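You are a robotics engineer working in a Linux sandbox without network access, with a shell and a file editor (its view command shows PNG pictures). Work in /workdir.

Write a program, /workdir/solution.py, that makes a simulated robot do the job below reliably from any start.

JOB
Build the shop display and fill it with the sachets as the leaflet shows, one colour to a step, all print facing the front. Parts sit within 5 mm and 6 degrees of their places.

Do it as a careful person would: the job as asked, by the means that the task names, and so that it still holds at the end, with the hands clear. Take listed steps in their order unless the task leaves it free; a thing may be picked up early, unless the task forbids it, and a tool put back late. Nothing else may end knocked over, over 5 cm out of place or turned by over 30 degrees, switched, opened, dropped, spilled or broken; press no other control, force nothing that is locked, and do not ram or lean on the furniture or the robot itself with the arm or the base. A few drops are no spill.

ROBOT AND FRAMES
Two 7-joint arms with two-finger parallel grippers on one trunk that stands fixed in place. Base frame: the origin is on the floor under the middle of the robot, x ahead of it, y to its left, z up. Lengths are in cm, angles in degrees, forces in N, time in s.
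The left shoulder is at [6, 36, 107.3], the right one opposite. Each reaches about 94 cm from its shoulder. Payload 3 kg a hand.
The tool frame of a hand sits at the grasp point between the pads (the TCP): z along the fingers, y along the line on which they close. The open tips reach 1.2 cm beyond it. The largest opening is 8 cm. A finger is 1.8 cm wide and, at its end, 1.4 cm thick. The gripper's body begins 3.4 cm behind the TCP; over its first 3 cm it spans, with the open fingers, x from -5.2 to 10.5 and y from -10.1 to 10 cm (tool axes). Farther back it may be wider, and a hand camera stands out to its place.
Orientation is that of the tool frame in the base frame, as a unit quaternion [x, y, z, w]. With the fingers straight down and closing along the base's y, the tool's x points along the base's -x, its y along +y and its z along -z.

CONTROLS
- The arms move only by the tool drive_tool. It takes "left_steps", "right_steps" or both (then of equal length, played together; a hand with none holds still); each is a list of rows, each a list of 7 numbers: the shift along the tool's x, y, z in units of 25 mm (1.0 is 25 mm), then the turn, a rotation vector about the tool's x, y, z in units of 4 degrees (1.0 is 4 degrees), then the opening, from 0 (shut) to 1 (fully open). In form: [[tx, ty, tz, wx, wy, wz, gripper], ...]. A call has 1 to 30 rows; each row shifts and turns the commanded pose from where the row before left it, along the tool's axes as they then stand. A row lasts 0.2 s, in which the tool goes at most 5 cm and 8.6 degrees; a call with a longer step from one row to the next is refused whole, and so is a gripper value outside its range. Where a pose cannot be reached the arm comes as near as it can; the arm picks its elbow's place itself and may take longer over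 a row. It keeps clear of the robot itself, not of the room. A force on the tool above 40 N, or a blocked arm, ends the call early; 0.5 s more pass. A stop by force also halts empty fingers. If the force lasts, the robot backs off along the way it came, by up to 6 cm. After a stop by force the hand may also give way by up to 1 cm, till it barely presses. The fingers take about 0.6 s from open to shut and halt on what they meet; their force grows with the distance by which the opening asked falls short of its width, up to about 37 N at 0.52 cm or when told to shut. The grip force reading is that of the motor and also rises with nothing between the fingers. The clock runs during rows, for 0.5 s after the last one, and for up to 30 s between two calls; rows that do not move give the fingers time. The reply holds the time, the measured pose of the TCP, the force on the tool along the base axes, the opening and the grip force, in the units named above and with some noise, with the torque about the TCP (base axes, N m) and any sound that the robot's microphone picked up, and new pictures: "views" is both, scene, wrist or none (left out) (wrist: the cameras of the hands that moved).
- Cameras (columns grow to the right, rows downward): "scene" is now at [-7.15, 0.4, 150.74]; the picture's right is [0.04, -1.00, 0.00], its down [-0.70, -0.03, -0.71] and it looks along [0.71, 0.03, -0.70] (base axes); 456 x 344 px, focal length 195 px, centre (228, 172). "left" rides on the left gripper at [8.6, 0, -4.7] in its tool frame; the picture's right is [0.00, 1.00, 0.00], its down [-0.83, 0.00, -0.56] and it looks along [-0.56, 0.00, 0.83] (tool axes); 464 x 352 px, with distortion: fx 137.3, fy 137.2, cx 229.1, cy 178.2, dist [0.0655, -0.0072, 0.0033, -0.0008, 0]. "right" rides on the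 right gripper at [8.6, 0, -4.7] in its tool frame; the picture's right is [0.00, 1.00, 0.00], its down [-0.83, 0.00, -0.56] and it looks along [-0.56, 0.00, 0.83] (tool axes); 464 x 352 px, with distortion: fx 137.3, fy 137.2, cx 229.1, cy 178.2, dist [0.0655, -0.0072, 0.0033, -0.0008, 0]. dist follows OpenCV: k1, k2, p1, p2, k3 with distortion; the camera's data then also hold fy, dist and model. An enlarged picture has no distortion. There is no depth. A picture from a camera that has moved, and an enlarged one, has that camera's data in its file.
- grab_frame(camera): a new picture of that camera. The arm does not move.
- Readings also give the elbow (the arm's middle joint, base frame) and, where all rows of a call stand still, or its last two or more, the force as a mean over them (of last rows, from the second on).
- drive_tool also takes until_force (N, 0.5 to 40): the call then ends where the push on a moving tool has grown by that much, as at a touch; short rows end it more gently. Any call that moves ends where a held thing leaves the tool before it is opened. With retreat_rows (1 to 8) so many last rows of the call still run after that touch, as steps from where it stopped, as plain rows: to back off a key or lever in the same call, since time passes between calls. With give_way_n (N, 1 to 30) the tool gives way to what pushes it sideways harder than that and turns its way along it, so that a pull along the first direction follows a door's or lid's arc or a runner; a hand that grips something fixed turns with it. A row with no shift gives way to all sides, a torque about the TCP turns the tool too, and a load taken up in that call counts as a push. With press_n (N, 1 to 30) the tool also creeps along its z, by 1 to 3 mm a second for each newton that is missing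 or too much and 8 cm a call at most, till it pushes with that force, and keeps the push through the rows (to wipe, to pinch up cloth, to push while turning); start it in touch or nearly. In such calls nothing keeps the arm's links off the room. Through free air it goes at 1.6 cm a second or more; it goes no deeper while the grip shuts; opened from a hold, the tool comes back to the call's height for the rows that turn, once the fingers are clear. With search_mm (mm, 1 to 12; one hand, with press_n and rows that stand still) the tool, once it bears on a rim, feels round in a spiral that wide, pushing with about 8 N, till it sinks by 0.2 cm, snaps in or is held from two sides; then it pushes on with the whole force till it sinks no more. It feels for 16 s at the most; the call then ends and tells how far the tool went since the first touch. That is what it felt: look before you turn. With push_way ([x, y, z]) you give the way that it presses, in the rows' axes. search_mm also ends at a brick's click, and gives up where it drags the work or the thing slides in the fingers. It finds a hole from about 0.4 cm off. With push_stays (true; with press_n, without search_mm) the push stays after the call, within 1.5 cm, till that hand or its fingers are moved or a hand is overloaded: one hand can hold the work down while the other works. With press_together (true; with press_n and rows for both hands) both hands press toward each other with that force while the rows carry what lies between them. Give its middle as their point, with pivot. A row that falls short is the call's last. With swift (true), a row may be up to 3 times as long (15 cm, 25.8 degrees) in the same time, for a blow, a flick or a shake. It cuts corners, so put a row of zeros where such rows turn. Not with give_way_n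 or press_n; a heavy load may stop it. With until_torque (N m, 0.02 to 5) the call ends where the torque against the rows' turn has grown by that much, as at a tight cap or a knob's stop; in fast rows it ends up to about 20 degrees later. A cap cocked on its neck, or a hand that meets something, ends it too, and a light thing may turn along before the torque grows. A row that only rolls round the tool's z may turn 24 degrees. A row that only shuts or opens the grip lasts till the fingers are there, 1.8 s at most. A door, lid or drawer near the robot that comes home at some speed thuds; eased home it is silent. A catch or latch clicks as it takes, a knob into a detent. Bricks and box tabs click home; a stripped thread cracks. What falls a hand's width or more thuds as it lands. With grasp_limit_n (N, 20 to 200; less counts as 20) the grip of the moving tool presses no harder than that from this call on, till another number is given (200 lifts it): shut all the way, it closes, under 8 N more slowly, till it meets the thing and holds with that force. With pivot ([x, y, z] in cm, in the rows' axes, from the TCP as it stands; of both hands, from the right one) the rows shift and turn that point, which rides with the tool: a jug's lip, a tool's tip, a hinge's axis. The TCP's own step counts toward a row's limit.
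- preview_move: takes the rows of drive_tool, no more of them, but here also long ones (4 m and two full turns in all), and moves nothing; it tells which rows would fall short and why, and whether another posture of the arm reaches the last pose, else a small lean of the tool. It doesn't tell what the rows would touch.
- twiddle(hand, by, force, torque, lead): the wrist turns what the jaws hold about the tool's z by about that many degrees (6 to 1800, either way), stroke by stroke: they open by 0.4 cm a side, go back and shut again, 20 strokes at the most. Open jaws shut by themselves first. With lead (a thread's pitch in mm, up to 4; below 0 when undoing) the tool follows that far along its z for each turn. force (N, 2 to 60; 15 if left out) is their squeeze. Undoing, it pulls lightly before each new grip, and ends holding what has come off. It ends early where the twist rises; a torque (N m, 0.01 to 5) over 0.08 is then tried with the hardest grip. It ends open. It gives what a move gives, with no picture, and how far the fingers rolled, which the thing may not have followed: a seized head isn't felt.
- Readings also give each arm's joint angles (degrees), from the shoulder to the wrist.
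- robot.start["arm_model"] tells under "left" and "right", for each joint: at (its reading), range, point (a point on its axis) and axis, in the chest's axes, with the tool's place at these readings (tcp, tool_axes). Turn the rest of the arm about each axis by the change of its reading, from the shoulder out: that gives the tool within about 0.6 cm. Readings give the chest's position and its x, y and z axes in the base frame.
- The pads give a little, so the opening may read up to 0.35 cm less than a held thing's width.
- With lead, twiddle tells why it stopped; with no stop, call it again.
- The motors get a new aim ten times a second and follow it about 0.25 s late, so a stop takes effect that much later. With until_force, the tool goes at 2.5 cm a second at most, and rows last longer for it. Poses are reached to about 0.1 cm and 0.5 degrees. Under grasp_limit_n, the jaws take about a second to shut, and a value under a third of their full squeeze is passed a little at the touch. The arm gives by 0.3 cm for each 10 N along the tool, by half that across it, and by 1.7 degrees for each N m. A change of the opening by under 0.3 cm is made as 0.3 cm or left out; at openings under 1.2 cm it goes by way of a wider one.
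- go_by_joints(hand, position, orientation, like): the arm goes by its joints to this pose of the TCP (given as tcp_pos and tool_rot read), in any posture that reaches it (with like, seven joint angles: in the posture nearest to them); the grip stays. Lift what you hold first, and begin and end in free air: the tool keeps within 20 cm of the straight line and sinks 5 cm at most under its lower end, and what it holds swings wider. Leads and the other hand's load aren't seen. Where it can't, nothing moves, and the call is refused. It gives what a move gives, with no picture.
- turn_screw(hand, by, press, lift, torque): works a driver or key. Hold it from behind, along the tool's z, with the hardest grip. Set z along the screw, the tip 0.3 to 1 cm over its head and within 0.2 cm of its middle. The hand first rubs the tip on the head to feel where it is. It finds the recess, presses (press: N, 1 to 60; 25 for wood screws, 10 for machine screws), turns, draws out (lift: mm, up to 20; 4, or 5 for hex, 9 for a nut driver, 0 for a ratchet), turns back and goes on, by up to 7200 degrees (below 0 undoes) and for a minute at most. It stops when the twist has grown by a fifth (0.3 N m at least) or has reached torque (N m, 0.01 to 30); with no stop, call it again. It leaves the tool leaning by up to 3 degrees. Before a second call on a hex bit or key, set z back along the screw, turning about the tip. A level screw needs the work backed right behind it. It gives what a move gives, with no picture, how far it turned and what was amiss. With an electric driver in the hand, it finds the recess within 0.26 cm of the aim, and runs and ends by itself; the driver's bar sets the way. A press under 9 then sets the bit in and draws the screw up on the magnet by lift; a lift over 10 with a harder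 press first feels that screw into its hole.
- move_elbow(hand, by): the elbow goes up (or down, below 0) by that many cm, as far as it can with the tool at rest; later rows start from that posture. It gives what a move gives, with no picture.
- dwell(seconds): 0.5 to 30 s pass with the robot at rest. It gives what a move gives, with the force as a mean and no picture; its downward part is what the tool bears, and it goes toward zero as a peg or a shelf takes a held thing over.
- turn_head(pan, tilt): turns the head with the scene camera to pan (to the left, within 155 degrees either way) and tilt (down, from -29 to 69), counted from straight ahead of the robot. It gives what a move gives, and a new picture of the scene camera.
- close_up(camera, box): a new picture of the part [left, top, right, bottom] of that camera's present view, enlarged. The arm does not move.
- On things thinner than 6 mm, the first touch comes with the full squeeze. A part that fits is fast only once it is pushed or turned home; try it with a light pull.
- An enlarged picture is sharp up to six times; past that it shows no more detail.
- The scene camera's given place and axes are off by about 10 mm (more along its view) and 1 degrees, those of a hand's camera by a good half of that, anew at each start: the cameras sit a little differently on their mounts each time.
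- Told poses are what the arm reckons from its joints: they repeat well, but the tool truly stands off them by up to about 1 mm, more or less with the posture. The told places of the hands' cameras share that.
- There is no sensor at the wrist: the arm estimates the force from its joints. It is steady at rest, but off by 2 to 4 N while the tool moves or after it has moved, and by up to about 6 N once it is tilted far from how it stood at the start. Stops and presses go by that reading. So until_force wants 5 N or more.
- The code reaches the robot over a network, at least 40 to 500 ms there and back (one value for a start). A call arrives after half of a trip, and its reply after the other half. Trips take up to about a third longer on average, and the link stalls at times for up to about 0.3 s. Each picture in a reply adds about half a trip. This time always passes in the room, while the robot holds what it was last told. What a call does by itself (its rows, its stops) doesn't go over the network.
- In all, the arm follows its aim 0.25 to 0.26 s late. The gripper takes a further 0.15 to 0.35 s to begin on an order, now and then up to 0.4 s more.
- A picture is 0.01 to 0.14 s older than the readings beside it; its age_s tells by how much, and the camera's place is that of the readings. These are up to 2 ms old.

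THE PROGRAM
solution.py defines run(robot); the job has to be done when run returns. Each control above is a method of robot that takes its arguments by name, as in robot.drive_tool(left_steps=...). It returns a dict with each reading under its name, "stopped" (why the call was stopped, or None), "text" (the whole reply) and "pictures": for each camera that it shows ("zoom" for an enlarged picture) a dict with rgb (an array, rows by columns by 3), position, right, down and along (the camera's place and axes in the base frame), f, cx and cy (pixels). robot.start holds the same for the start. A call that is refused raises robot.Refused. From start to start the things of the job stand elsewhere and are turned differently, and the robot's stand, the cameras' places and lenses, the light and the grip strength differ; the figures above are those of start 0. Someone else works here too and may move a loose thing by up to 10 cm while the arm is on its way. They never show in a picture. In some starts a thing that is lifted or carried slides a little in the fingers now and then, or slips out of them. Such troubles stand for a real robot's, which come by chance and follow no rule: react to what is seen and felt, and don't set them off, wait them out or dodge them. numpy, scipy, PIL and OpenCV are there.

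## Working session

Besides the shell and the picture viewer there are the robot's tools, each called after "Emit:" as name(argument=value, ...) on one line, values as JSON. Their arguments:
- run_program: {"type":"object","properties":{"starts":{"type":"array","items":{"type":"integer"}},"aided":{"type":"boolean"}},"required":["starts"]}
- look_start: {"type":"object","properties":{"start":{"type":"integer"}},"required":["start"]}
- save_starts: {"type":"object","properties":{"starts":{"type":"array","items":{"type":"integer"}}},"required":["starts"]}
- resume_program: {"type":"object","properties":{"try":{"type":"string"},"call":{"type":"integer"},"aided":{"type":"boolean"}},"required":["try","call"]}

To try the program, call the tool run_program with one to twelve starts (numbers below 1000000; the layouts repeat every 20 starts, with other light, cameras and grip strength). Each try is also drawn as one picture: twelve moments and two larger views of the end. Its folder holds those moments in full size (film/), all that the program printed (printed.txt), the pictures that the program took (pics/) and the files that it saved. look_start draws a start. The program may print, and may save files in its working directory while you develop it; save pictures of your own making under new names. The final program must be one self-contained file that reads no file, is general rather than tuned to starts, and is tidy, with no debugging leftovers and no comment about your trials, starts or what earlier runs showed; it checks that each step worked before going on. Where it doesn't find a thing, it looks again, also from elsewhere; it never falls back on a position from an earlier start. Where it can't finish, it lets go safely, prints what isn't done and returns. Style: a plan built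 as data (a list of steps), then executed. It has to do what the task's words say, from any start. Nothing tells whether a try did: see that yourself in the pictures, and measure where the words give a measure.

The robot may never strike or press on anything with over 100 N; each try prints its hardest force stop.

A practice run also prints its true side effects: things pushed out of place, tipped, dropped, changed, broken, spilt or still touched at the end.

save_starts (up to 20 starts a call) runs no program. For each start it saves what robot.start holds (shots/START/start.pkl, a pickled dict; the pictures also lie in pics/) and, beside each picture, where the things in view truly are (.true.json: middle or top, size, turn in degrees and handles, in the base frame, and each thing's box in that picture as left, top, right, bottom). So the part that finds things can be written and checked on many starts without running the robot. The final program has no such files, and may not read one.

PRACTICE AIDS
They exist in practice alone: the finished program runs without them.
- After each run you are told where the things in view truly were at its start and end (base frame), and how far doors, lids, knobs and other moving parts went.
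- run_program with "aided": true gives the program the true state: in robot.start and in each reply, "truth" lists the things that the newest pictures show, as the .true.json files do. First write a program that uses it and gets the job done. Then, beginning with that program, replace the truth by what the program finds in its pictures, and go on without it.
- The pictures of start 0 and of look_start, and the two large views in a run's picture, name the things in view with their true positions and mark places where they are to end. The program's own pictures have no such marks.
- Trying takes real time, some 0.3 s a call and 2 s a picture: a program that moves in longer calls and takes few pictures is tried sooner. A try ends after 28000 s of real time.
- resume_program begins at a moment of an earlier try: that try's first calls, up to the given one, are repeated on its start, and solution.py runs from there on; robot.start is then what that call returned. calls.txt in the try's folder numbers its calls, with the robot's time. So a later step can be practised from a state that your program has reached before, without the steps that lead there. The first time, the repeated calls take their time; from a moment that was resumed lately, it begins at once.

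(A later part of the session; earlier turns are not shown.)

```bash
    dlog('  mv', arm.name[0], aim[:3, 3], 'err', arm.pose[:3, 3] - aim[:3, 3], round(gap(aim, arm.pose)[1], 1), 'F', arm.force, 'w', arm.width, 'q', arm.joints.astype(int), *(['STOP', reply['stopped'][:150]] if reply['stopped'] else []), *(['EXTRA', extra] if extra else []))
def djob(job): _D['job'] = job
def dshot(shot, reply):
    shot.number = len(_D['shots']); _D['new'].append(shot)
    _D['shots'].append(dict(camera=shot.camera, pic={k: v for k, v in reply['pictures']['zoom'].items() if k != 'rgb'}, robot=[(p.pose, p.boxes) for p in shot.robot_parts],
                            jpg=cv2.imencode('.jpg', shot.rgb, [cv2.IMWRITE_JPEG_QUALITY, 96, cv2.IMWRITE_JPEG_SAMPLING_FACTOR, cv2.IMWRITE_JPEG_SAMPLING_FACTOR_444])[1]))
    if 'truth' in reply:
        if _D.get('tt') != _D['t']: _D['truth'] = {}
        _D['tt'] = _D['t']
        _D['truth'].update({tuple(t['centre']): t for t in reply['truth']})
def dtruth(part):
    l = [t for t in _D['truth'].values() if part.kind in t['name']]
    if not l or part.pose is None: return ''
    t = min(l, key=lambda t: np.linalg.norm(part.centre - t['centre']))
    return f"<{part.kind} est-true {part.centre - t['centre']} yaw {t['yaw']} tilt {t['tilt']}>"
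def dsnap(tag):
    j = _D['job']; ix = {t: i for i, t in enumerate(j.scene)}
    _D['snaps'].append(dict(tag=tag, t=_D['t'], call=_D['n'], shots=[(s.number, s.slack) for s in _D['new']], mounts=dict(j.cameras.mounts), truth=list(_D['truth'].values()),
        things=[(t.kind, t.colour, None if t.pose is None else t.pose.copy()) for t in j.scene], seats={ix[p]: (ix[c], T) for p, (c, T) in j.seats.items()}, built={k: ix[p] for k, p in j.built.items()},
        arms={a.name: (a.pose, a.width, ix.get(a.held), a.in_hand, a.opening) for a in (j.left, j.right)}))
    _D['new'] = []
class _Robot:
    def __init__(s, r): s._r = r; s.start = r.start; s.Refused = r.Refused
    def __getattr__(s, n):
        def f(**k):
            _D['n'] += 1
            r = getattr(s._r, n)(**k)
            _D['t'] = r.get('t', _D['t']); return r
        return f
_run = run
def run(robot):
    t0 = _tm.time()
    try: _run(_Robot(robot))
    except BaseException:
        dlog('CRASH', _tb.format_exc()); print(_tb.format_exc()[-700:])
    finally:
        dlog('END real', _tm.time() - t0, 'cpu', _tm.process_time())
        try:
            j = _D['job']; j.cameras.shoot('scene', np.r_[outline(j.base), carry(j.base.pose, [(9, 0, 28)])], 2); j.overview(); dsnap('end')
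        except BaseException: pass
        _pk.dump(dict(shots=_D['shots'], snaps=_D['snaps']), open('dbg.pkl', 'wb'))
E
cat > build.py <<'E'
"""build.py dev|final [extra.py]: joins src/[a-y]_*.py into solution.py (#D lines and z_debug only in dev)"""
import sys,glob
mode=sys.argv[1]
s=''.join(open(f).read() for f in sorted(glob.glob('/workdir/src/[a-y]_*.py')))
for f in sys.argv[2:]: s+='\n'+open(f).read()
if mode=='dev': s+=open('/workdir/src/z_debug.py').read()
else: s=''.join(l for l in s.splitlines(True) if not l.rstrip().endswith('#D'))
compile(s,'solution.py','exec'); open('/workdir/solution.py','w').write(s); print(len(s.splitlines()),'lines')
E
sed -i "s/for _f in ('a_model','b_vision'): exec(open(f'\/workdir\/src\/{_f}.py').read())/import glob\nfor _f in sorted(glob.glob('\/workdir\/src\/[a-y]_*.py')): exec(compile(open(_f).read(),_f,'exec'))/" src/dev.py
cat >> src/dev.py <<'E'
def load(run):
    run=run if '/' in run else glob.glob(f'/workdir/runs/{run}')[0]
    return pickle.load(open(run+'/dbg.pkl','rb'))
def snap(D,k):
    s=D['snaps'][k]; mounts=dict(s['mounts']); shots=[]
    scene=[Thing(kind,pose,col) for kind,col,pose in s['things']]
    for n,slack in s['shots']:
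        d=D['shots'][n]; sh=Shot(dict(d['pic'],rgb=cv2.imdecode(d['jpg'],1)),d['camera'],mounts,[Thing('robot',p,boxes=[(b,'robot') for b in bs]) for p,bs in d['robot']]); sh.slack=slack; shots.append(sh)
    return shots,scene
E
cat > show.py <<'E'
"""show.py RUN cols scale snap... : overlays (prefix r = raw; N:i = only shot i) -> pics/m.png"""
exec(open('/workdir/src/dev.py').read())
D=load(sys.argv[1]); ims=[]; k=float(sys.argv[3])
for a in sys.argv[4:]:
    raw=a[0]=='r'; a=a.lstrip('r').split(':'); shots,scene=snap(D,int(a[0]))
    for s in (shots if len(a)==1 else [shots[int(a[1])]]): ims.append(draw(s,[] if raw else scene,scene,k))
sheet(ims,int(sys.argv[2]))
E
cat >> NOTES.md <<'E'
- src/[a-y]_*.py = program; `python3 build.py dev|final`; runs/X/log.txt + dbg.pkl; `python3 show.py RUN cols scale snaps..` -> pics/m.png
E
python3 build.py dev
```

```text
/dev/vda        252G  1.6G   80G   2% /
1158 lines
```

Emit:
run_program(starts=[1], aided=true)

```text
start 1: the program ran to its end; ended at 51 s after 32 calls; force stops 0; side effects: none; picture: runs/009_start1/film.png
truly, at the start (base frame, cm): display base middle [70.9, 3.0, 73.0], turned -87.0 degrees; stepped side middle [66.3, -35.3, 79.0], turned -90.0 degrees; stepped side middle [66.3, -39.7, 79.0], turned -90.0 degrees; pocket rail middle [73.7, 41.2, 74.0], turned -2.0 degrees; pocket rail middle [73.5, 36.2, 74.0], turned -2.0 degrees; pocket rail middle [73.3, 31.2, 74.0], turned -2.0 degrees; pocket rail middle [73.2, 26.2, 74.0], turned -2.0 degrees; pocket rail middle [73.0, 21.2, 74.0], turned -2.0 degrees; moringa sachet middle [68.3, -26.4, 77.8], turned -90.0 degrees; moringa sachet middle [61.1, -17.0, 77.8], turned -90.0 degrees; roselle sachet middle [71.9,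 -26.4, 77.8], turned -90.0 degrees; roselle sachet middle [64.7, -17.0, 77.8], turned -90.0 degrees; lemongrass sachet middle [57.5, -17.0, 77.8], turned -90.0 degrees; lemongrass sachet middle [64.7, -26.4, 77.8], turned -90.0 degrees; blue pea sachet middle [61.1, -26.4, 77.8], turned -90.0 degrees; blue pea sachet middle [71.9, -17.0, 77.8], turned -90.0 degrees
truly, at the end (base frame, cm): display base middle [70.9, 3.0, 73.0], turned -87.0 degrees; stepped side middle [66.3, -35.3, 79.0], turned -90.0 degrees; stepped side middle [66.3, -39.7, 79.0], turned -90.0 degrees; pocket rail middle [73.7, 41.2, 74.0], turned -2.0 degrees; pocket rail middle [73.5, 36.2, 74.0], turned -2.0 degrees; pocket rail middle [73.3, 31.2, 74.0], turned -2.0 degrees; pocket rail middle [73.2, 26.2, 74.0], turned -2.0 degrees; pocket rail middle [73.0, 21.2, 74.0], turned -2.0 degrees; moringa sachet middle [68.3, -26.4, 77.8], turned -90.0 degrees; moringa sachet middle [61.1, -17.0, 77.8], turned -90.0 degrees; roselle sachet middle [71.9, -26.4, 77.8], turned -90.0 degrees; roselle sachet middle [64.7, -17.0, 77.8], turned -90.0 degrees; lemongrass sachet middle [57.5, -17.0, 77.8], turned -90.0 degrees; lemongrass sachet middle [64.7, -26.4, 77.8], turned -90.0 degrees; blue pea sachet middle [61.1, -26.4, 77.8], turned -90.0 degrees; blue pea sachet middle [71.9, -17.0, 77.8], turned -90.0 degrees
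Traceback (most recent call last):
  File "solution.py", line 1150, in run
    try: _run(_Robot(robot))
         ~~~~^^^^^^^^^^^^^^^
  File "solution.py", line 1092, in run
    job.calibrate(job.right)
    ~~~~~~~~~~~~~^^^^^^^^^^^
  File "solution.py", line 814, in calibrate
    raise Trouble(f"the {arm.name} camera does not show the base where it was expected")
<run_path>.Trouble: the right camera does not show the base where it was expected
```

```bash
cd /workdir; grep -v "  mv" runs/009_start1/log.txt | cut -c1-330 | head -60; grep -E "STOP|EXTRA" runs/009_start1/log.txt | cut -c1-260 | head
```

```text
[8 c5 s0] survey base [74.17  2.64 72.    0.    0.    2.53] 0.48
[8 c6 s0] survey rack [ 67.91 -22.5   72.     0.     0.     0.19] 0.54
[8 c7 s0] survey tray [73.34 31.5  72.    0.    0.   -2.54] 0.63
[24 c15 s1] calib left [-0.02 -0.42  0.74 -0.64  0.44 -0.2 ] [70.89  3.04 72.    0.    0.    2.74] [1.0, 0.87, 1.0, 0.83]
[32 c21 s2] tray [70.22 31.32 72.    0.    0.   -2.17] 0.75 [(array([73.47, 36.19, 72.6 ,  0.  ,  0.  , 87.89]), 0.93), (array([73.04, 26.18, 72.6 ,  0.  ,  0.  , 87.98]), 0.87), (array([73.66, 41.17, 72.6 ,  0.  ,  0.  , 87.93]), 0.88), (array([73.25, 31.18, 72.6 ,  0.  ,  0.  , 87.8 ]), 0.93), (array([72.86, 21.24, 72.6 ,  0. 
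[51 c30 s3] calib right [ 0.01 -0.37  0.52 -0.55 -0.57 -0.2 ] [71.06  2.95 72.    0.    0.    2.87] [0.0, 0.0, 0.0, 0.0]
[51 c30 s4] CRASH Traceback (most recent call last):
  File "solution.py", line 1150, in run
    try: _run(_Robot(robot))
         ~~~~^^^^^^^^^^^^^^^
  File "solution.py", line 1092, in run
    job.calibrate(job.right)
    ~~~~~~~~~~~~~^^^^^^^^^^^
  File "solution.py", line 814, in calibrate
    raise Trouble(f"the {arm.name} camera does not show the base where it was expected")
<run_path>.Trouble: the right camera does not show the base where it was expected

[51 c30 s4] END real 62.84 cpu 3.7
```

```bash
cd /workdir && wc -l src/*.py
```

```text
  187 src/a_model.py
  283 src/b_vision.py
  186 src/c_robot.py
  450 src/d_job.py
   47 src/dev.py
   44 src/meas.py
   32 src/meas2.py
   38 src/meas3.py
   49 src/mini.py
   25 src/t1.py
   52 src/z_debug.py
 1393 total
```

```bash
cd /workdir && cat src/a_model.py src/b_vision.py
```

```text
"""Builds the stepped shop display from its leaflet and fills it with the sachets.

Every thing is modelled as a few coloured boxes. The model is fitted to the edges in the
pictures before each grip, before each insertion and after each release.
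Lengths are in cm, angles in degrees, poses are 4 x 4 matrices in the robot's base frame.
"""
import itertools

import cv2
import numpy as np
from scipy.ndimage import gaussian_filter1d, maximum_filter1d
from scipy.optimize import linear_sum_assignment
from scipy.spatial.transform import Rotation

# ---------------------------------------------------------------------------- poses


def shift(x=0.0, y=0.0, z=0.0):
    pose = np.eye(4)
    pose[:3, 3] = x, y, z
    return pose


def turn(x=0.0, y=0.0, z=0.0):
    """A turn given as a rotation vector in degrees."""
    pose = np.eye(4)
    pose[:3, :3] = cv2.Rodrigues(np.radians([x, y, z]))[0]
    return pose


def inverse(pose):
    back = np.eye(4)
    back[:3, :3] = pose[:3, :3].T
    back[:3, 3] = -pose[:3, :3].T @ pose[:3, 3]
    return back


def carry(pose, points):
    return np.asarray(points, float) @ pose[:3, :3].T + pose[:3, 3]


def turn_of(pose):
    return Rotation.from_matrix(pose[:3, :3]).as_rotvec(degrees=True)


def yaw_of(pose):
    return np.degrees(np.arctan2(pose[1, 0] - pose[0, 1], pose[0, 0] + pose[1, 1]))


def gap(a, b, point=(0, 0, 0)):
    """Distance (at a point of the frame) and angle between two poses."""
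    return (np.linalg.norm(carry(a, point) - carry(b, point)),
            np.linalg.norm(turn_of(inverse(a) @ b)))


def unit(vectors):
    return vectors / (np.linalg.norm(vectors, axis=-1, keepdims=True) + 1e-9)


# ---------------------------------------------------------------------------- the kit

TABLE = 72.0
FLOOR = 0.6  # a tray's top and the bottom of every slot, over the table
COLOURS = {
    "table": (135, 138, 133), "wood": (160, 105, 62), "tray": (75, 60, 50), "slot": (40, 27, 18),
    "ply": (220, 185, 120), "kraft": (225, 175, 110), "banner": (48, 105, 66),
    "green": (60, 150, 65), "red": (210, 48, 60), "yellow": (245, 215, 50),
    "blue": (48, 88, 195), "orange": (255, 135, 40), "white": (250, 250, 245),
    "black": (58, 60, 68), "robot": (0, 0, 0),
}
STEPS = [(-5.87 + 3.0 * k, 2.1 + 1.6 * k) for k in range(5)]  # notch in the display: x, height
SIDE_X, SIDE_Y = 1.5, 9.8
POCKET_Y = 4.7
RAIL_FLOOR = 0.4
TAG_X, TAG_Y = -10.1, 5.0
HEADER_X, HEADER_Z = 9.0, 9.5
RACK = [(3.6 * row, side * POCKET_Y) for row in range(-2, 3) for side in (1, -1)]
RACK_SIDES = [(1.3, -13.6), (1.3, -18.0)]
RACK_HEADER = (15.3, -1.3)
TRAY_TAGS = [(-12.17, 5.5), (-12.17, -5.5)]


def box(x, y, z, colour):
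    """A box from three ranges; a single number stands for a range of plus and minus that."""
    ranges = [(-r, r) if np.isscalar(r) else sorted(r) for r in (x, y, z)]
    return np.array(ranges, float).T, colour


def around(middle, half):
    return middle - half, middle + half


def side_boxes():
    outline = []
    for x, height in STEPS:
        x -= SIDE_X
        outline += [(x - 0.54, height + 1.8), (x + 0.54, height), (x + 1.47, height + 1.8)]
    x = HEADER_X - SIDE_X
    outline += [(x - 0.25, 12.9), (x + 0.25, HEADER_Z), (9.0, 12.9)]
    starts = [-9.0] + [end for end, _ in outline]
    return [box((start, end), 0.3, (0, top), "ply") for start, (end, top) in zip(starts, outline)]


def boxes_of(kind, colour):
    """The boxes of a thing; its frame is at the middle of its foot, with the front toward -x."""
    both = (1, -1)
    if kind == "base":
        return ([box(11.75, 11.8, (0, 2), "wood")]
                + [box(around(SIDE_X, 9.08), around(s * SIDE_Y, 0.4), (1.99, 2.004), "slot") for s in both]
                + [box(around(TAG_X, 0.27), around(s * TAG_Y, 3.58), (1.99, 2.004), "slot") for s in both])
    if kind == "rack":
        return ([box((-9.08, 19.75), (-19.7, 10.1), (0, FLOOR), "tray")]
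                + [box(around(x, 1.08), 9.35, (FLOOR, 2.6), "tray") for x, _ in RACK[::2]]
                + [box(around(x, 9.45), around(y, 0.9), (FLOOR, 2.0), "tray") for x, y in RACK_SIDES]
                + [box(around(RACK_HEADER[0], 0.8), around(RACK_HEADER[1], 10.6), (FLOOR, 2.6), "tray")])
    if kind == "tray":
        return ([box(14.5, 12.5, (0, FLOOR), "tray")]
                + [box(around(x, 0.7), around(y, 3.97), (FLOOR, 1.8), "tray") for x, y in TRAY_TAGS])
    if kind == "side":
        return side_boxes()
    if kind == "rail":
        return ([box(1.1, 9.4, (0, 2.8), "wood"), box(0.49, 10.7, (RAIL_FLOOR, 2.8), "wood")]
                + [box(0.31, around(s * POCKET_Y, 4.22), (2.79, 2.804), "slot") for s in both])
    if kind == "sachet":
        return [box(0.05, 4.1, (0, 10.5), "kraft"), box((-0.054, -0.04), 4.1, (7.88, 10.2), colour)]
    if kind == "header":
        return [box(0.2, 10.7, (0, 18), "ply"), box((-0.204, -0.19), 10.25, (12.5, 17.5), "banner")]
    return [box(0.2, 3.5, (0, 4.2), colour)]


class Thing:
    """A rigid thing made of boxes, with sample points along the edges of these."""

    def __init__(self, kind, pose=None, colour=None, boxes=None):
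        self.kind, self.pose = kind, pose
        self.dress(colour, boxes)

    def dress(self, colour, boxes=None):
        boxes = boxes or boxes_of(self.kind, colour)
        self.colour = colour
        self.boxes = np.array([limits for limits, _ in boxes])
        self.colours = np.array([COLOURS[name] for _, name in boxes], float)
        self.low, self.high = self.boxes[:, 0].min(0), self.boxes[:, 1].max(0)
        self.middle = (self.low + self.high) / 2
        self.radius = np.linalg.norm(self.high - self.low) / 2
        self.corners = np.array([c for limits in self.boxes for c in itertools.product(*limits.T)])
        if self.kind != "robot":
            self.points, self.axes = self.edge_samples()

    def edge_samples(self):
        samples = []
        for limits, axis in itertools.product(self.boxes, range(3)):
            size = limits[1] - limits[0]
            if size[axis] < 0.35:
                continue
            count = int(np.clip(3.2 * np.sqrt(size[axis]), 2, 16))
            places = [limits[:, k] if size[k] > 0.02 else [limits[:, k].mean()] for k in range(3)]
            places[axis] = limits[0, axis] + size[axis] * (np.arange(count) + 0.75) / (count + 0.5)
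            samples += [(*point, axis) for point in itertools.product(*places)]
        samples = np.unique(np.round(samples, 3), axis=0)
        return samples[:, :3], samples[:, 3].astype(int)

    @property
    def centre(self):
        return carry(self.pose, self.middle)

    def __str__(self):
        return f"{self.colour} {self.kind}" if self.colour else self.kind


def clearance(a, b):
    """How far apart two things are at least; below 0 they overlap."""
    apart = np.linalg.norm(a.centre - b.centre) - a.radius - b.radius
    if apart > 3:
        return apart
    first, second = a.pose[:3, :3].T, b.pose[:3, :3].T
    crossed = np.cross(first[:, None], second[None]).reshape(9, 3)
    axes = np.r_[first, second, unit(crossed[np.linalg.norm(crossed, axis=1) > 0.01])]
    middles = [carry(t.pose, t.boxes.mean(1)) @ axes.T for t in (a, b)]
    halves = [(t.boxes[:, 1] - t.boxes[:, 0]) / 2 @ np.abs(axes @ t.pose[:3, :3]).T for t in (a, b)]
    return (np.abs(middles[0][:, None] - middles[1]) - halves[0][:, None] - halves[1]).max(2).min()


def room(thing, others):
    """The least clearance of a thing from the table and from other things."""
    over_table = carry(thing.pose, thing.corners)[:, 2].min() - TABLE
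    return min([over_table] + [clearance(thing, o) for o in others if o is not thing and o.pose is not None])


# ---------------------------------------------------------------------------- seeing

# Log brightness and two log colour ratios; differences of these hardly depend on the light.
FEATURES = np.array([[0.33, 0.34, 0.33], [2.0, -2.0, 0.0], [0.0, 2.0, -2.0]], np.float32).T


def features(rgb):
    return np.log(np.asarray(rgb, np.float32) + 12) @ FEATURES


class Shot:
    """An undistorted picture, its camera's pose and the robot's own boxes at that moment."""

    def __init__(self, picture, camera, mounts, robot_parts):
        self.camera, self.mounts, self.robot_parts = camera, mounts, robot_parts
        self.rgb = np.asarray(picture["rgb"])
        self.image = cv2.GaussianBlur(features(self.rgb), (0, 0), 0.7)
        self.focal = picture["f"]
        self.middle = np.array([picture["cx"], picture["cy"]]) - 0.5
        axes = np.array([picture["right"], picture["down"], picture["along"]]).T
        self.told = shift(*picture["position"])
        self.told[:3, :3] = Rotation.from_matrix(axes).as_matrix()
        self.slack = np.eye(4)

    @property
    def pose(self):
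        return self.slack @ self.told @ self.mounts[self.camera]

    def project(self, points):
        local = carry(inverse(self.pose), points)
        depth = np.maximum(local[..., 2:], 1e-3)
        return local[..., :2] / depth * self.focal + self.middle, depth[..., 0]

    def rays(self, pixels):
        local = np.c_[(pixels - self.middle) / self.focal, np.ones(len(pixels))]
        return unit(local @ self.pose[:3, :3].T)

    def shows(self, pixels, rim=4):
        return ((pixels > rim) & (pixels < np.array(self.rgb.shape[1::-1]) - 1 - rim)).all(-1)

    def read(self, pixels, image=None):
        image = self.image if image is None else image
        pixels = np.clip(pixels, -1e4, 1e4).astype(np.float32)
        return cv2.remap(image, pixels, None, cv2.INTER_LINEAR, borderMode=cv2.BORDER_REPLICATE)


def cast(eye, rays, things):
    """For each ray: how far it goes, which thing it meets (-1: none) and the colour there."""
    reach = np.where(rays[:, 2] < -0.02, (TABLE - 0.15 - eye[2]) / np.minimum(rays[:, 2], -0.02), 1e3)
    met = np.full(len(rays), -1)
    colour = np.tile(np.array(COLOURS["table"], float), (len(rays), 1))
    for number, thing in enumerate(things):
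        to_centre = thing.centre - eye
        near = np.flatnonzero(to_centre @ to_centre - (rays @ to_centre) ** 2 < thing.radius ** 2)
        if not len(near):
            continue
        local = rays[near] @ thing.pose[:3, :3] + 1e-12
        planes = (thing.boxes - carry(inverse(thing.pose), eye))[None] / local[:, None, None]
        entries = np.minimum(planes[:, :, 0], planes[:, :, 1])
        enter, leave = entries.max(2), np.maximum(planes[:, :, 0], planes[:, :, 1]).min(2)
        enter[(enter > leave) | (enter < 0)] = np.inf
        rows, first = np.arange(len(near)), enter.argmin(1)
        face = entries[rows, first].argmax(1)
        upward = -np.sign(local[rows, face]) * thing.pose[2, face]
        shaded = thing.colours[first] * (0.68 + 0.32 * upward)[:, None]
        closer = enter[rows, first] < reach[near]
        hit = near[closer]
        reach[hit], met[hit], colour[hit] = enter[rows, first][closer], number, shaded[closer]
    return reach, met, colour


class Edges:
    """The edge samples of a thing that a shot should show, with the colour step expected at each."""

    def __init__(self, shot, thing, scene):
        self.shot, self.thing = shot, thing
        eye = shot.pose[:3, 3]
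        points = carry(thing.pose, thing.points)
        pixels, depth = shot.project(points)
        along = shot.project(points + 0.01 * thing.pose[:3, thing.axes].T)[0] - pixels
        scale = shot.focal / depth
        keep = np.flatnonzero(shot.shows(pixels) & (np.linalg.norm(along, axis=1) > 0.002 * scale))
        points, pixels, along, scale = points[keep], pixels[keep], unit(along[keep]), scale[keep]
        across = along @ [[0, 1], [-1, 0]]
        others = [t for t in scene if t is not thing and t.pose is not None]
        things = [thing] + others + shot.robot_parts
        probes = np.concatenate([pixels + side * across for side in (-1.5, 1.5, -0.02, 0.02)])
        reach, met, colour = (v.reshape(4, len(keep), *v.shape[1:])
                              for v in cast(eye, shot.rays(probes), things))
        tint = features(colour)
        step = tint[1] - tint[0]
        size = np.linalg.norm(step, axis=1)
        distance = np.linalg.norm(points - eye, axis=1)
        own = ((met[2:] == 0) & (np.abs(reach[2:] - distance) < 0.12)).any(0)
        clear = (met <= len(others)).all(0) & ((met == 0) | (reach > distance - 0.6)).all(0)
        keep_too = own & clear & (size > 0.2) & (np.linalg.norm(tint[3] - tint[2], axis=1) > 0.6 * size)
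        self.points, self.pixels, self.along, self.across, self.scale, self.step, self.size = (
            v[keep_too] for v in (points, pixels, along, across, scale, step, size))
        self.axes = thing.axes[keep][keep_too]
        in_shadow = ((met[2:] != 0) & (reach[2:] < distance + 0.4)).any(0)[keep_too]
        self.weight = np.clip(self.size / 0.9, 0.3, 1.0) * np.where(in_shadow, 0.3, 1.0)

    def __len__(self):
        return len(self.points)

    def likeness(self, steps):
        """How well colour steps (samples by places by features) match the expected ones."""
        along = np.einsum("npk,nk->np", steps, unit(self.step).astype(np.float32))
        agree = along / (np.sqrt(np.einsum("npk,npk->np", steps, steps)) + 1e-6)
        return np.maximum(along, 0) * agree ** 2 / np.clip(self.size, 0.5, 1.6)[:, None]

    def scan(self, reach):
        """Rates the picture across each sample, up to reach cm either way."""
        self.half = int(np.clip(reach * np.percentile(self.scale, 80), 5, 90))
        offsets = np.arange(-self.half - 1, self.half + 2)
        line = self.pixels[:, None] + offsets[None, :, None] * self.across[:, None]
        spread = np.clip(0.08 * self.scale, 0.7, 2.5)[:, None, None] * self.along[:, None]
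        values = sum(self.shot.read(line + k * spread) for k in (-1, 0, 1)) / 3
        self.profile = self.likeness(values[:, 2:] - values[:, :-2]) * self.shot.shows(line[:, 1:-1], 1)
        before, here, after = self.profile[:, :-2], self.profile[:, 1:-1], self.profile[:, 2:]
        peak = (here >= before) & (here > after) & (here > 0.08)
        self.strength = np.where(peak, np.tanh(here / 0.35), 0)
        self.offsets = offsets[2:-2] + peak * 0.5 * (after - before) / (2 * here - before - after + 1e-6)

    def nearest(self, expected, width):
        """The offset and strength of the best peak near the expected offset of each sample."""
        rating = self.strength ** 2 * np.exp(-0.5 * ((self.offsets - expected[:, None]) / width[:, None]) ** 2)
        rows, best = np.arange(len(self)), rating.argmax(1)
        return self.offsets[rows, best], self.strength[rows, best]

    def slope(self, frame):
        """Pixels across each edge for a shift (cm) and turn (degrees) of the thing in a frame."""
        pose = self.shot.pose
        lean = ((self.pixels - self.shot.middle) * self.across).sum(1) / self.shot.focal
        push = self.scale[:, None] * np.c_[self.across, -lean] @ pose[:3, :3].T
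        twist = np.radians(np.cross(self.points - frame[:3, 3], push))
        return np.c_[push @ frame[:3, :3], twist @ frame[:3, :3]]


class Play:
    """How far some things may be off together: three shifts and three turns in a frame."""

    def __init__(self, things, spread, frame=None):
        self.things, self.spread = things, np.array(spread, float)
        self.frame = things[0].pose if frame is None else frame

    def slope(self, edges):
        return edges.slope(self.frame) if edges.thing in self.things else None

    def apply(self, move):
        for thing in self.things:
            thing.pose = self.frame @ move @ inverse(self.frame) @ thing.pose


class MountPlay:
    """How far a camera may sit off its told place on its mount."""

    def __init__(self, mounts, camera, spread):
        self.mounts, self.camera, self.spread = mounts, camera, np.array(spread, float)

    def slope(self, edges):
        return -edges.slope(edges.shot.pose) if edges.shot.camera == self.camera else None

    def apply(self, move):
        self.mounts[self.camera] = self.mounts[self.camera] @ move


class ShotPlay:
    """How far the pose told with some pictures, all from one place, may be off."""

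    def __init__(self, shots, spread):
        self.shots, self.spread = shots, np.array(spread, float)

    def slope(self, edges):
        return -edges.slope(edges.shot.pose) if edges.shot in self.shots else None

    def apply(self, move):
        for shot in self.shots:
            shot.slack = shot.pose @ move @ inverse(shot.pose) @ shot.slack


def scanned_edges(shots, things, scene, reach):
    found = [Edges(shot, thing, scene) for shot in shots for thing in things]
    found = [edges for edges in found if len(edges)]
    for edges in found:
        edges.scan(reach)
    return found


def nudge(play, amount):
    amount = amount * play.spread
    play.apply(shift(*amount[:3]) @ turn(*amount[3:]))


def seek(shots, play, scene, reach):
    """Moves things to the best of many poses within their play, so that a fit can take over."""
    found = scanned_edges(shots, play.things, scene, reach)
    random = np.random.default_rng(0)
    slopes = [(play.slope(edges) * play.spread).astype(np.float32) for edges in found]
    best = np.zeros((1, 6))
    for count, width, blur in ((2500, 1.0, 0.09), (1200, 0.25, 0.05), (800, 0.08, 0.025)):
        tries = np.r_[best, best[random.integers(len(best), size=count)] + width * random.normal(size=(count, 6))]
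        rating = -0.3 * (tries ** 2 * (play.spread > 0)).sum(1)
        for edges, slope in zip(found, slopes):
            pixels = max(1.0, blur * edges.half)
            smooth = maximum_filter1d(np.tanh(edges.profile / 0.35), 2 * int(pixels / 2) + 1, axis=1)
            smooth = np.pad(gaussian_filter1d(smooth, pixels, axis=1), ((0, 0), (1, 1)))
            index = np.clip(slope @ tries.T.astype(np.float32) + edges.half + 1.5, 0, 2 * edges.half + 2)
            rating += edges.weight @ np.take_along_axis(smooth, index.astype(int), 1)
        best = tries[np.argsort(-rating)[:25]]
    nudge(play, best[0])


def fit(shots, things, plays, scene, widths=(0.2, 0.08)):
    """Least squares on the edges of things, within the given plays, looking ever more narrowly."""
    total = np.zeros(6 * len(plays))
    for width in widths:
        found = scanned_edges(shots, things, scene, 3 * width)
        slopes = [np.zeros((len(edges), len(total))) for edges in found]
        for (edges, slope), (k, play) in itertools.product(zip(found, slopes), enumerate(plays)):
            part = play.slope(edges)
            if part is not None:
                slope[:, 6 * k:6 * k + 6] = part * play.spread
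        change = np.zeros(len(total))
        for narrow in (1.0, 1.0, 0.8, 0.6, 0.5, 0.5):
            normal, right = np.eye(len(total)), -total.copy()
            for edges, slope in zip(found, slopes):
                expected, window = slope @ change, np.maximum(narrow * width * edges.scale, 1.0)
                offset, strength = edges.nearest(expected, 1.5 * window)
                noise = 0.7 + 0.05 * edges.scale
                weight = edges.weight * strength / (1 + ((offset - expected) / window) ** 2) ** 2 / noise ** 2
                normal += slope.T @ (weight[:, None] * slope)
                right += slope.T @ (weight * offset)
            change = np.linalg.solve(normal, right)
        total += change
        for k, play in enumerate(plays):
            nudge(play, change[6 * k:6 * k + 6])


def support(shots, thing, scene):
    """The share of a thing's expected edges that the pictures show, with each direction counting."""
    seen, expected = np.zeros(3), np.zeros(3)
    for edges in scanned_edges(shots, [thing], scene, 0.3):
        window = 0.8 + 0.07 * edges.scale
        offset, strength = edges.nearest(np.zeros(len(edges)), window)
        there = (np.abs(offset) < 1.3 * window) * np.minimum(strength / 0.45, 1)
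        seen += np.bincount(edges.axes, edges.weight * there, 3)
        expected += np.bincount(edges.axes, edges.weight, 3)
    if expected.sum() < 5:
        return 0.0
    say = np.minimum(expected, 12)
    return float(say @ (seen / (expected + 1e-9)) / say.sum())


def sweep(shot, thing, scene, lies, area, pitch, count=1):
    """The best poses of a thing over an area ((x0, x1), (y0, y1)), for each way it may lie."""
    grid = np.stack(np.meshgrid(*(np.arange(a, b + pitch, pitch) for a, b in area), [0.0]), -1).reshape(-1, 3)
    middle, before = grid.mean(0), thing.pose
    camera = inverse(shot.pose)
    moves = ((grid - middle) @ camera[:3, :3].T).astype(np.float32)
    scale = shot.focal / shot.project(middle + (0, 0, TABLE))[1]
    image = cv2.GaussianBlur(shot.image, (0, 0), max(0.3 * pitch * scale, 0.5))
    ratings = np.zeros((len(lies), len(grid)))
    for rating, lie in zip(ratings, lies):
        thing.pose = shift(*middle) @ lie
        edges = Edges(shot, thing, scene)
        if len(edges) < 8:
            continue
        side = (0.7 * pitch * edges.scale[:, None] * edges.across)[:, None].astype(np.float32)
        for first in range(0, len(grid), 4000):
            local = carry(camera, edges.points).astype(np.float32)[:, None] + moves[first:first + 4000]
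            pixels = local[..., :2] * (shot.focal / np.maximum(local[..., 2:], 1)) + shot.middle.astype(np.float32)
            match = edges.likeness(shot.read(pixels + side, image) - shot.read(pixels - side, image))
            rating[first:first + 4000] = edges.weight @ np.tanh(match / 0.5) / edges.weight.sum()
    thing.pose = before
    poses = []
    for _ in range(count):
        lie, place = np.unravel_index(ratings.argmax(), ratings.shape)
        poses.append(shift(*grid[place]) @ lies[lie])
        ratings[:, np.linalg.norm(grid - grid[place], axis=1) < 2.5] = -1
    return poses
```

```bash
cd /workdir && cat src/c_robot.py
```

```text
# ---------------------------------------------------------------------------- the robot

DOWN = turn(y=180)  # fingers down, closing along y, the camera on the near side
OPEN = 8.0
TIP = 1.25


class Trouble(Exception):
    """A step did not work out and has to be tried anew."""


class Slipped(Trouble):
    """The held part has left the fingers."""


def hand_boxes(opening, margin=0.0):
    half = opening / 2
    boxes = [box(2.3, 10.1, (-5.5, -3.4), "robot"), box(3.15, 10.4, (-12.0, -5.5), "robot"),
             box((-5.2, -2.5), 2.6, (-10.5, -4.8), "robot"), box((3.0, 7.5), 0.8, (-10.5, -6.2), "robot"),
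             box(5.0, 5.0, (-27.0, -10.5), "robot")]
    for side in (1, -1):
        boxes += [box(0.9, (side * half, side * (half + 1.45)), (-0.9, TIP), "robot"),
                  box(1.0, (side * (half + 0.6), side * (half + 2.0)), (-2.1, -0.9), "robot"),
                  box(1.05, (side * (half + 0.6), side * (half + 2.6)), (-3.4, -2.1), "robot")]
    if not margin:
        boxes.append(box((7.2, 10.8), 1.6, (-7.5, -3.8), "robot"))
    return [(limits + [[-margin], [margin]], colour) for limits, colour in boxes]


def hand_at(pose, opening, margin=0.0):
    """The hand as a thing; with a margin, as what it may hide from a camera."""
    return Thing("robot", pose, boxes=hand_boxes(opening, margin))


def limb(start, end, radius):
    along = unit(end - start)
    across = unit(np.cross(along, (0.01, 0.02, 1)))
    pose = shift(*start)
    pose[:3, :3] = np.c_[along, across, np.cross(along, across)]
    return Thing("robot", pose, boxes=[box((-radius, np.linalg.norm(end - start)), radius, radius, "robot")])


class Arm:
    """One arm: its readings, its commanded pose, and moves given as poses in the base frame."""

    def __init__(self, robot, name):
        self.robot, self.name = robot, name
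        self.side = 1 if name == "left" else -1
        start = robot.start
        self.shoulder = np.add(start["chest position"], start["arm_model"][name]["point"][0])
        self.held = self.in_hand = None
        self.read(start)
        self.aim, self.opening = self.pose, OPEN
        picture = start["pictures"][name]
        self.camera = inverse(self.pose) @ Shot(picture, name, {}, []).told

    def read(self, reply):
        pose = shift(*reply[f"{self.name}_tcp_pos"])
        pose[:3, :3] = Rotation.from_quat(reply[f"{self.name}_tool_rot"]).as_matrix()
        self.stands_at(pose)
        self.width = reply[f"{self.name}_width"]
        self.force = np.array(reply[f"{self.name}_wrist_force"])
        self.joints = np.array(reply[f"{self.name}_joint angles"])
        self.elbow = np.array(reply[f"{self.name}_elbow"])

    def stands_at(self, pose):
        self.pose = pose
        if self.held:
            self.held.pose = pose @ self.in_hand

    def outline(self):
        wrist = carry(self.pose, (0, 0, -20.7))
        return [hand_at(self.pose, self.width, 0.25), limb(self.shoulder, self.elbow, 8), limb(self.elbow, wrist, 8)]

    def bearing(self, pose):
        x, y, _ = carry(pose, (0, 0, -20.7)) - self.shoulder
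        return np.degrees(np.arctan2(y, x))

    def split(self, pose):
        """A tool pose as its lean and its yaw, the yaw counted the way the last joint can go."""
        upright = pose @ DOWN
        middle = self.bearing(pose) - 45 * self.side
        yaw = (yaw_of(upright) - middle + 180) % 360 - 180 + middle
        return turn_of(upright @ turn(z=-yaw)), yaw

    def stretch(self, pose):
        """The distance from the shoulder to the wrist that a tool pose takes; 71.9 is the most."""
        x, y, z = carry(inverse(pose), self.shoulder)
        return np.hypot(np.hypot(x, y) - 8.8, z + 20.7)

    def between(self, start, end, step, angle=8.0):
        """Poses from start (left out) to end, at most a step and an angle apart."""
        (lean0, yaw0), (lean1, yaw1) = self.split(start), self.split(end)
        way = end[:3, 3] - start[:3, 3]
        turning = abs(yaw1 - yaw0) + np.linalg.norm(lean1 - lean0)
        count = int(np.ceil(max(np.linalg.norm(way) / step, turning / angle, 1)))
        return [shift(*start[:3, 3] + part * way) @ turn(*lean0 + part * (lean1 - lean0))
                @ turn(z=yaw0 + part * (yaw1 - yaw0)) @ DOWN for part in np.arange(1, count + 1) / count]

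    def path(self, poses, step, angle=8.0):
        return [pose for start, end in zip([self.aim] + poses, poses) for pose in self.between(start, end, step, angle)]

    def rows(self, poses):
        moves = [inverse(start) @ end for start, end in zip([self.aim] + poses, poses)]
        return [[*map(float, move[:3, 3] / 2.5), *map(float, turn_of(move) / 4), float(self.opening / OPEN)]
                for move in moves]

    def move(self, *poses, step=3.0, angle=8.0, **options):
        """Drives through poses in straight lines. Returns whether it got to the end unstopped."""
        path = self.path(list(poses), step, angle)
        for first in range(0, len(path), 30):
            part = path[first:first + 30]
            reply = self.robot.drive_tool(**{f"{self.name}_steps": self.rows(part)}, **options)
            self.read(reply)
            dmove(self, part[-1], reply, options)  #D
            self.aim = self.pose if reply["stopped"] else part[-1]
            if self.held and (self.width < 0.1 or "left" in (reply["stopped"] or "").replace("left hand", "")):
                raise Slipped(f"the {self.held} slipped out of the fingers")
            if reply["stopped"]:
                return False
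        return True

    def glide(self, *poses, step=3.0):
        """Moves through free air, and makes sure that the tool has arrived."""
        for _ in range(3):
            if not self.move(*poses, poses[-1], step=step):
                raise Trouble(f"the {self.name} hand met something on its way")
            distance, angle = gap(self.pose, self.aim)
            if distance < 0.25 and angle < 1.0:
                self.aim = shift(*0.3 * (self.pose[:3, 3] - self.aim[:3, 3])) @ self.aim
                return
            self.aim, poses = self.pose, poses[-1:]
        if distance > 0.6 or angle > 2.5:
            raise Trouble(f"the {self.name} hand does not reach its place")

    def set_opening(self, opening, **options):
        self.opening = opening
        self.move(self.aim, self.aim, **options)

    def unwind(self):
        """Brings the elbow back over the shoulder if the first joints have wound up."""
        facing = -self.side * self.bearing(self.pose)
        if abs(self.joints[0] - facing) < 80 and abs(self.joints[2]) < 90:
            return
        like = [facing, 10, 0, float(self.joints[3]), 0, 55, float(self.joints[6])]
        try:
            self.read(self.robot.go_by_joints(hand=self.name, position=self.pose[:3, 3].tolist(), like=like,
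                                              orientation=Rotation.from_matrix(self.pose[:3, :3]).as_quat().tolist()))
            self.aim = self.pose
            dlog("unwound", self.name, self.joints)  #D
        except self.robot.Refused as refusal:
            print(f"The {self.name} arm keeps its posture: {refusal}")


class Cameras:
    """Takes enlarged pictures of given places, and keeps what is known of the cameras' mounts."""

    def __init__(self, robot, arms):
        self.robot, self.arms = robot, arms
        self.mounts = {name: np.eye(4) for name in ("scene", "left", "right")}
        self.lenses = dict(robot.start["pictures"])

    def turn_head(self, pan, tilt):
        self.lenses["scene"] = self.robot.turn_head(pan=pan, tilt=tilt)["pictures"]["scene"]

    def shoot(self, camera, points, margin=2.0):
        """A picture that holds the points with a margin round them, as far as the camera sees them."""
        lens, arm = self.lenses[camera], self.arms.get(camera)
        pose = arm.pose @ arm.camera if arm else Shot(lens, camera, self.mounts, []).pose
        points = (np.reshape(points, (-1, 1, 3)) + margin * np.r_[np.eye(3), -np.eye(3)]).reshape(-1, 3)
        local = carry(inverse(pose), points)
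        local = np.c_[np.clip(local[:, :2] / np.maximum(local[:, 2:], 0.5), (-1.4, -1.1), (1.4, 1.1)), np.ones(len(local))]
        matrix = np.array([[lens["f"], 0, lens["cx"]], [0, lens.get("fy", lens["f"]), lens["cy"]], [0, 0, 1]])
        pixels = cv2.projectPoints(local, np.zeros(3), np.zeros(3), matrix, np.array(lens.get("dist", np.zeros(5))))[0][:, 0]
        full = np.array(lens["rgb"].shape[1::-1])
        half = full * np.clip((np.ptp(pixels, axis=0) / full).max(), 1 / 6, 0.8) / 2
        middle = np.clip((pixels.min(0) + pixels.max(0)) / 2, half, full - half)
        picture = self.robot.close_up(camera=camera, box=[int(v) for v in np.r_[middle - half, middle + half]])
        shot = Shot(picture["pictures"]["zoom"], camera, self.mounts, [])
        if arm:
            arm.stands_at(shot.told @ inverse(arm.camera))
        shot.robot_parts = [part for each in self.arms.values() for part in each.outline()]
        dshot(shot, picture)  #D
        return shot
```

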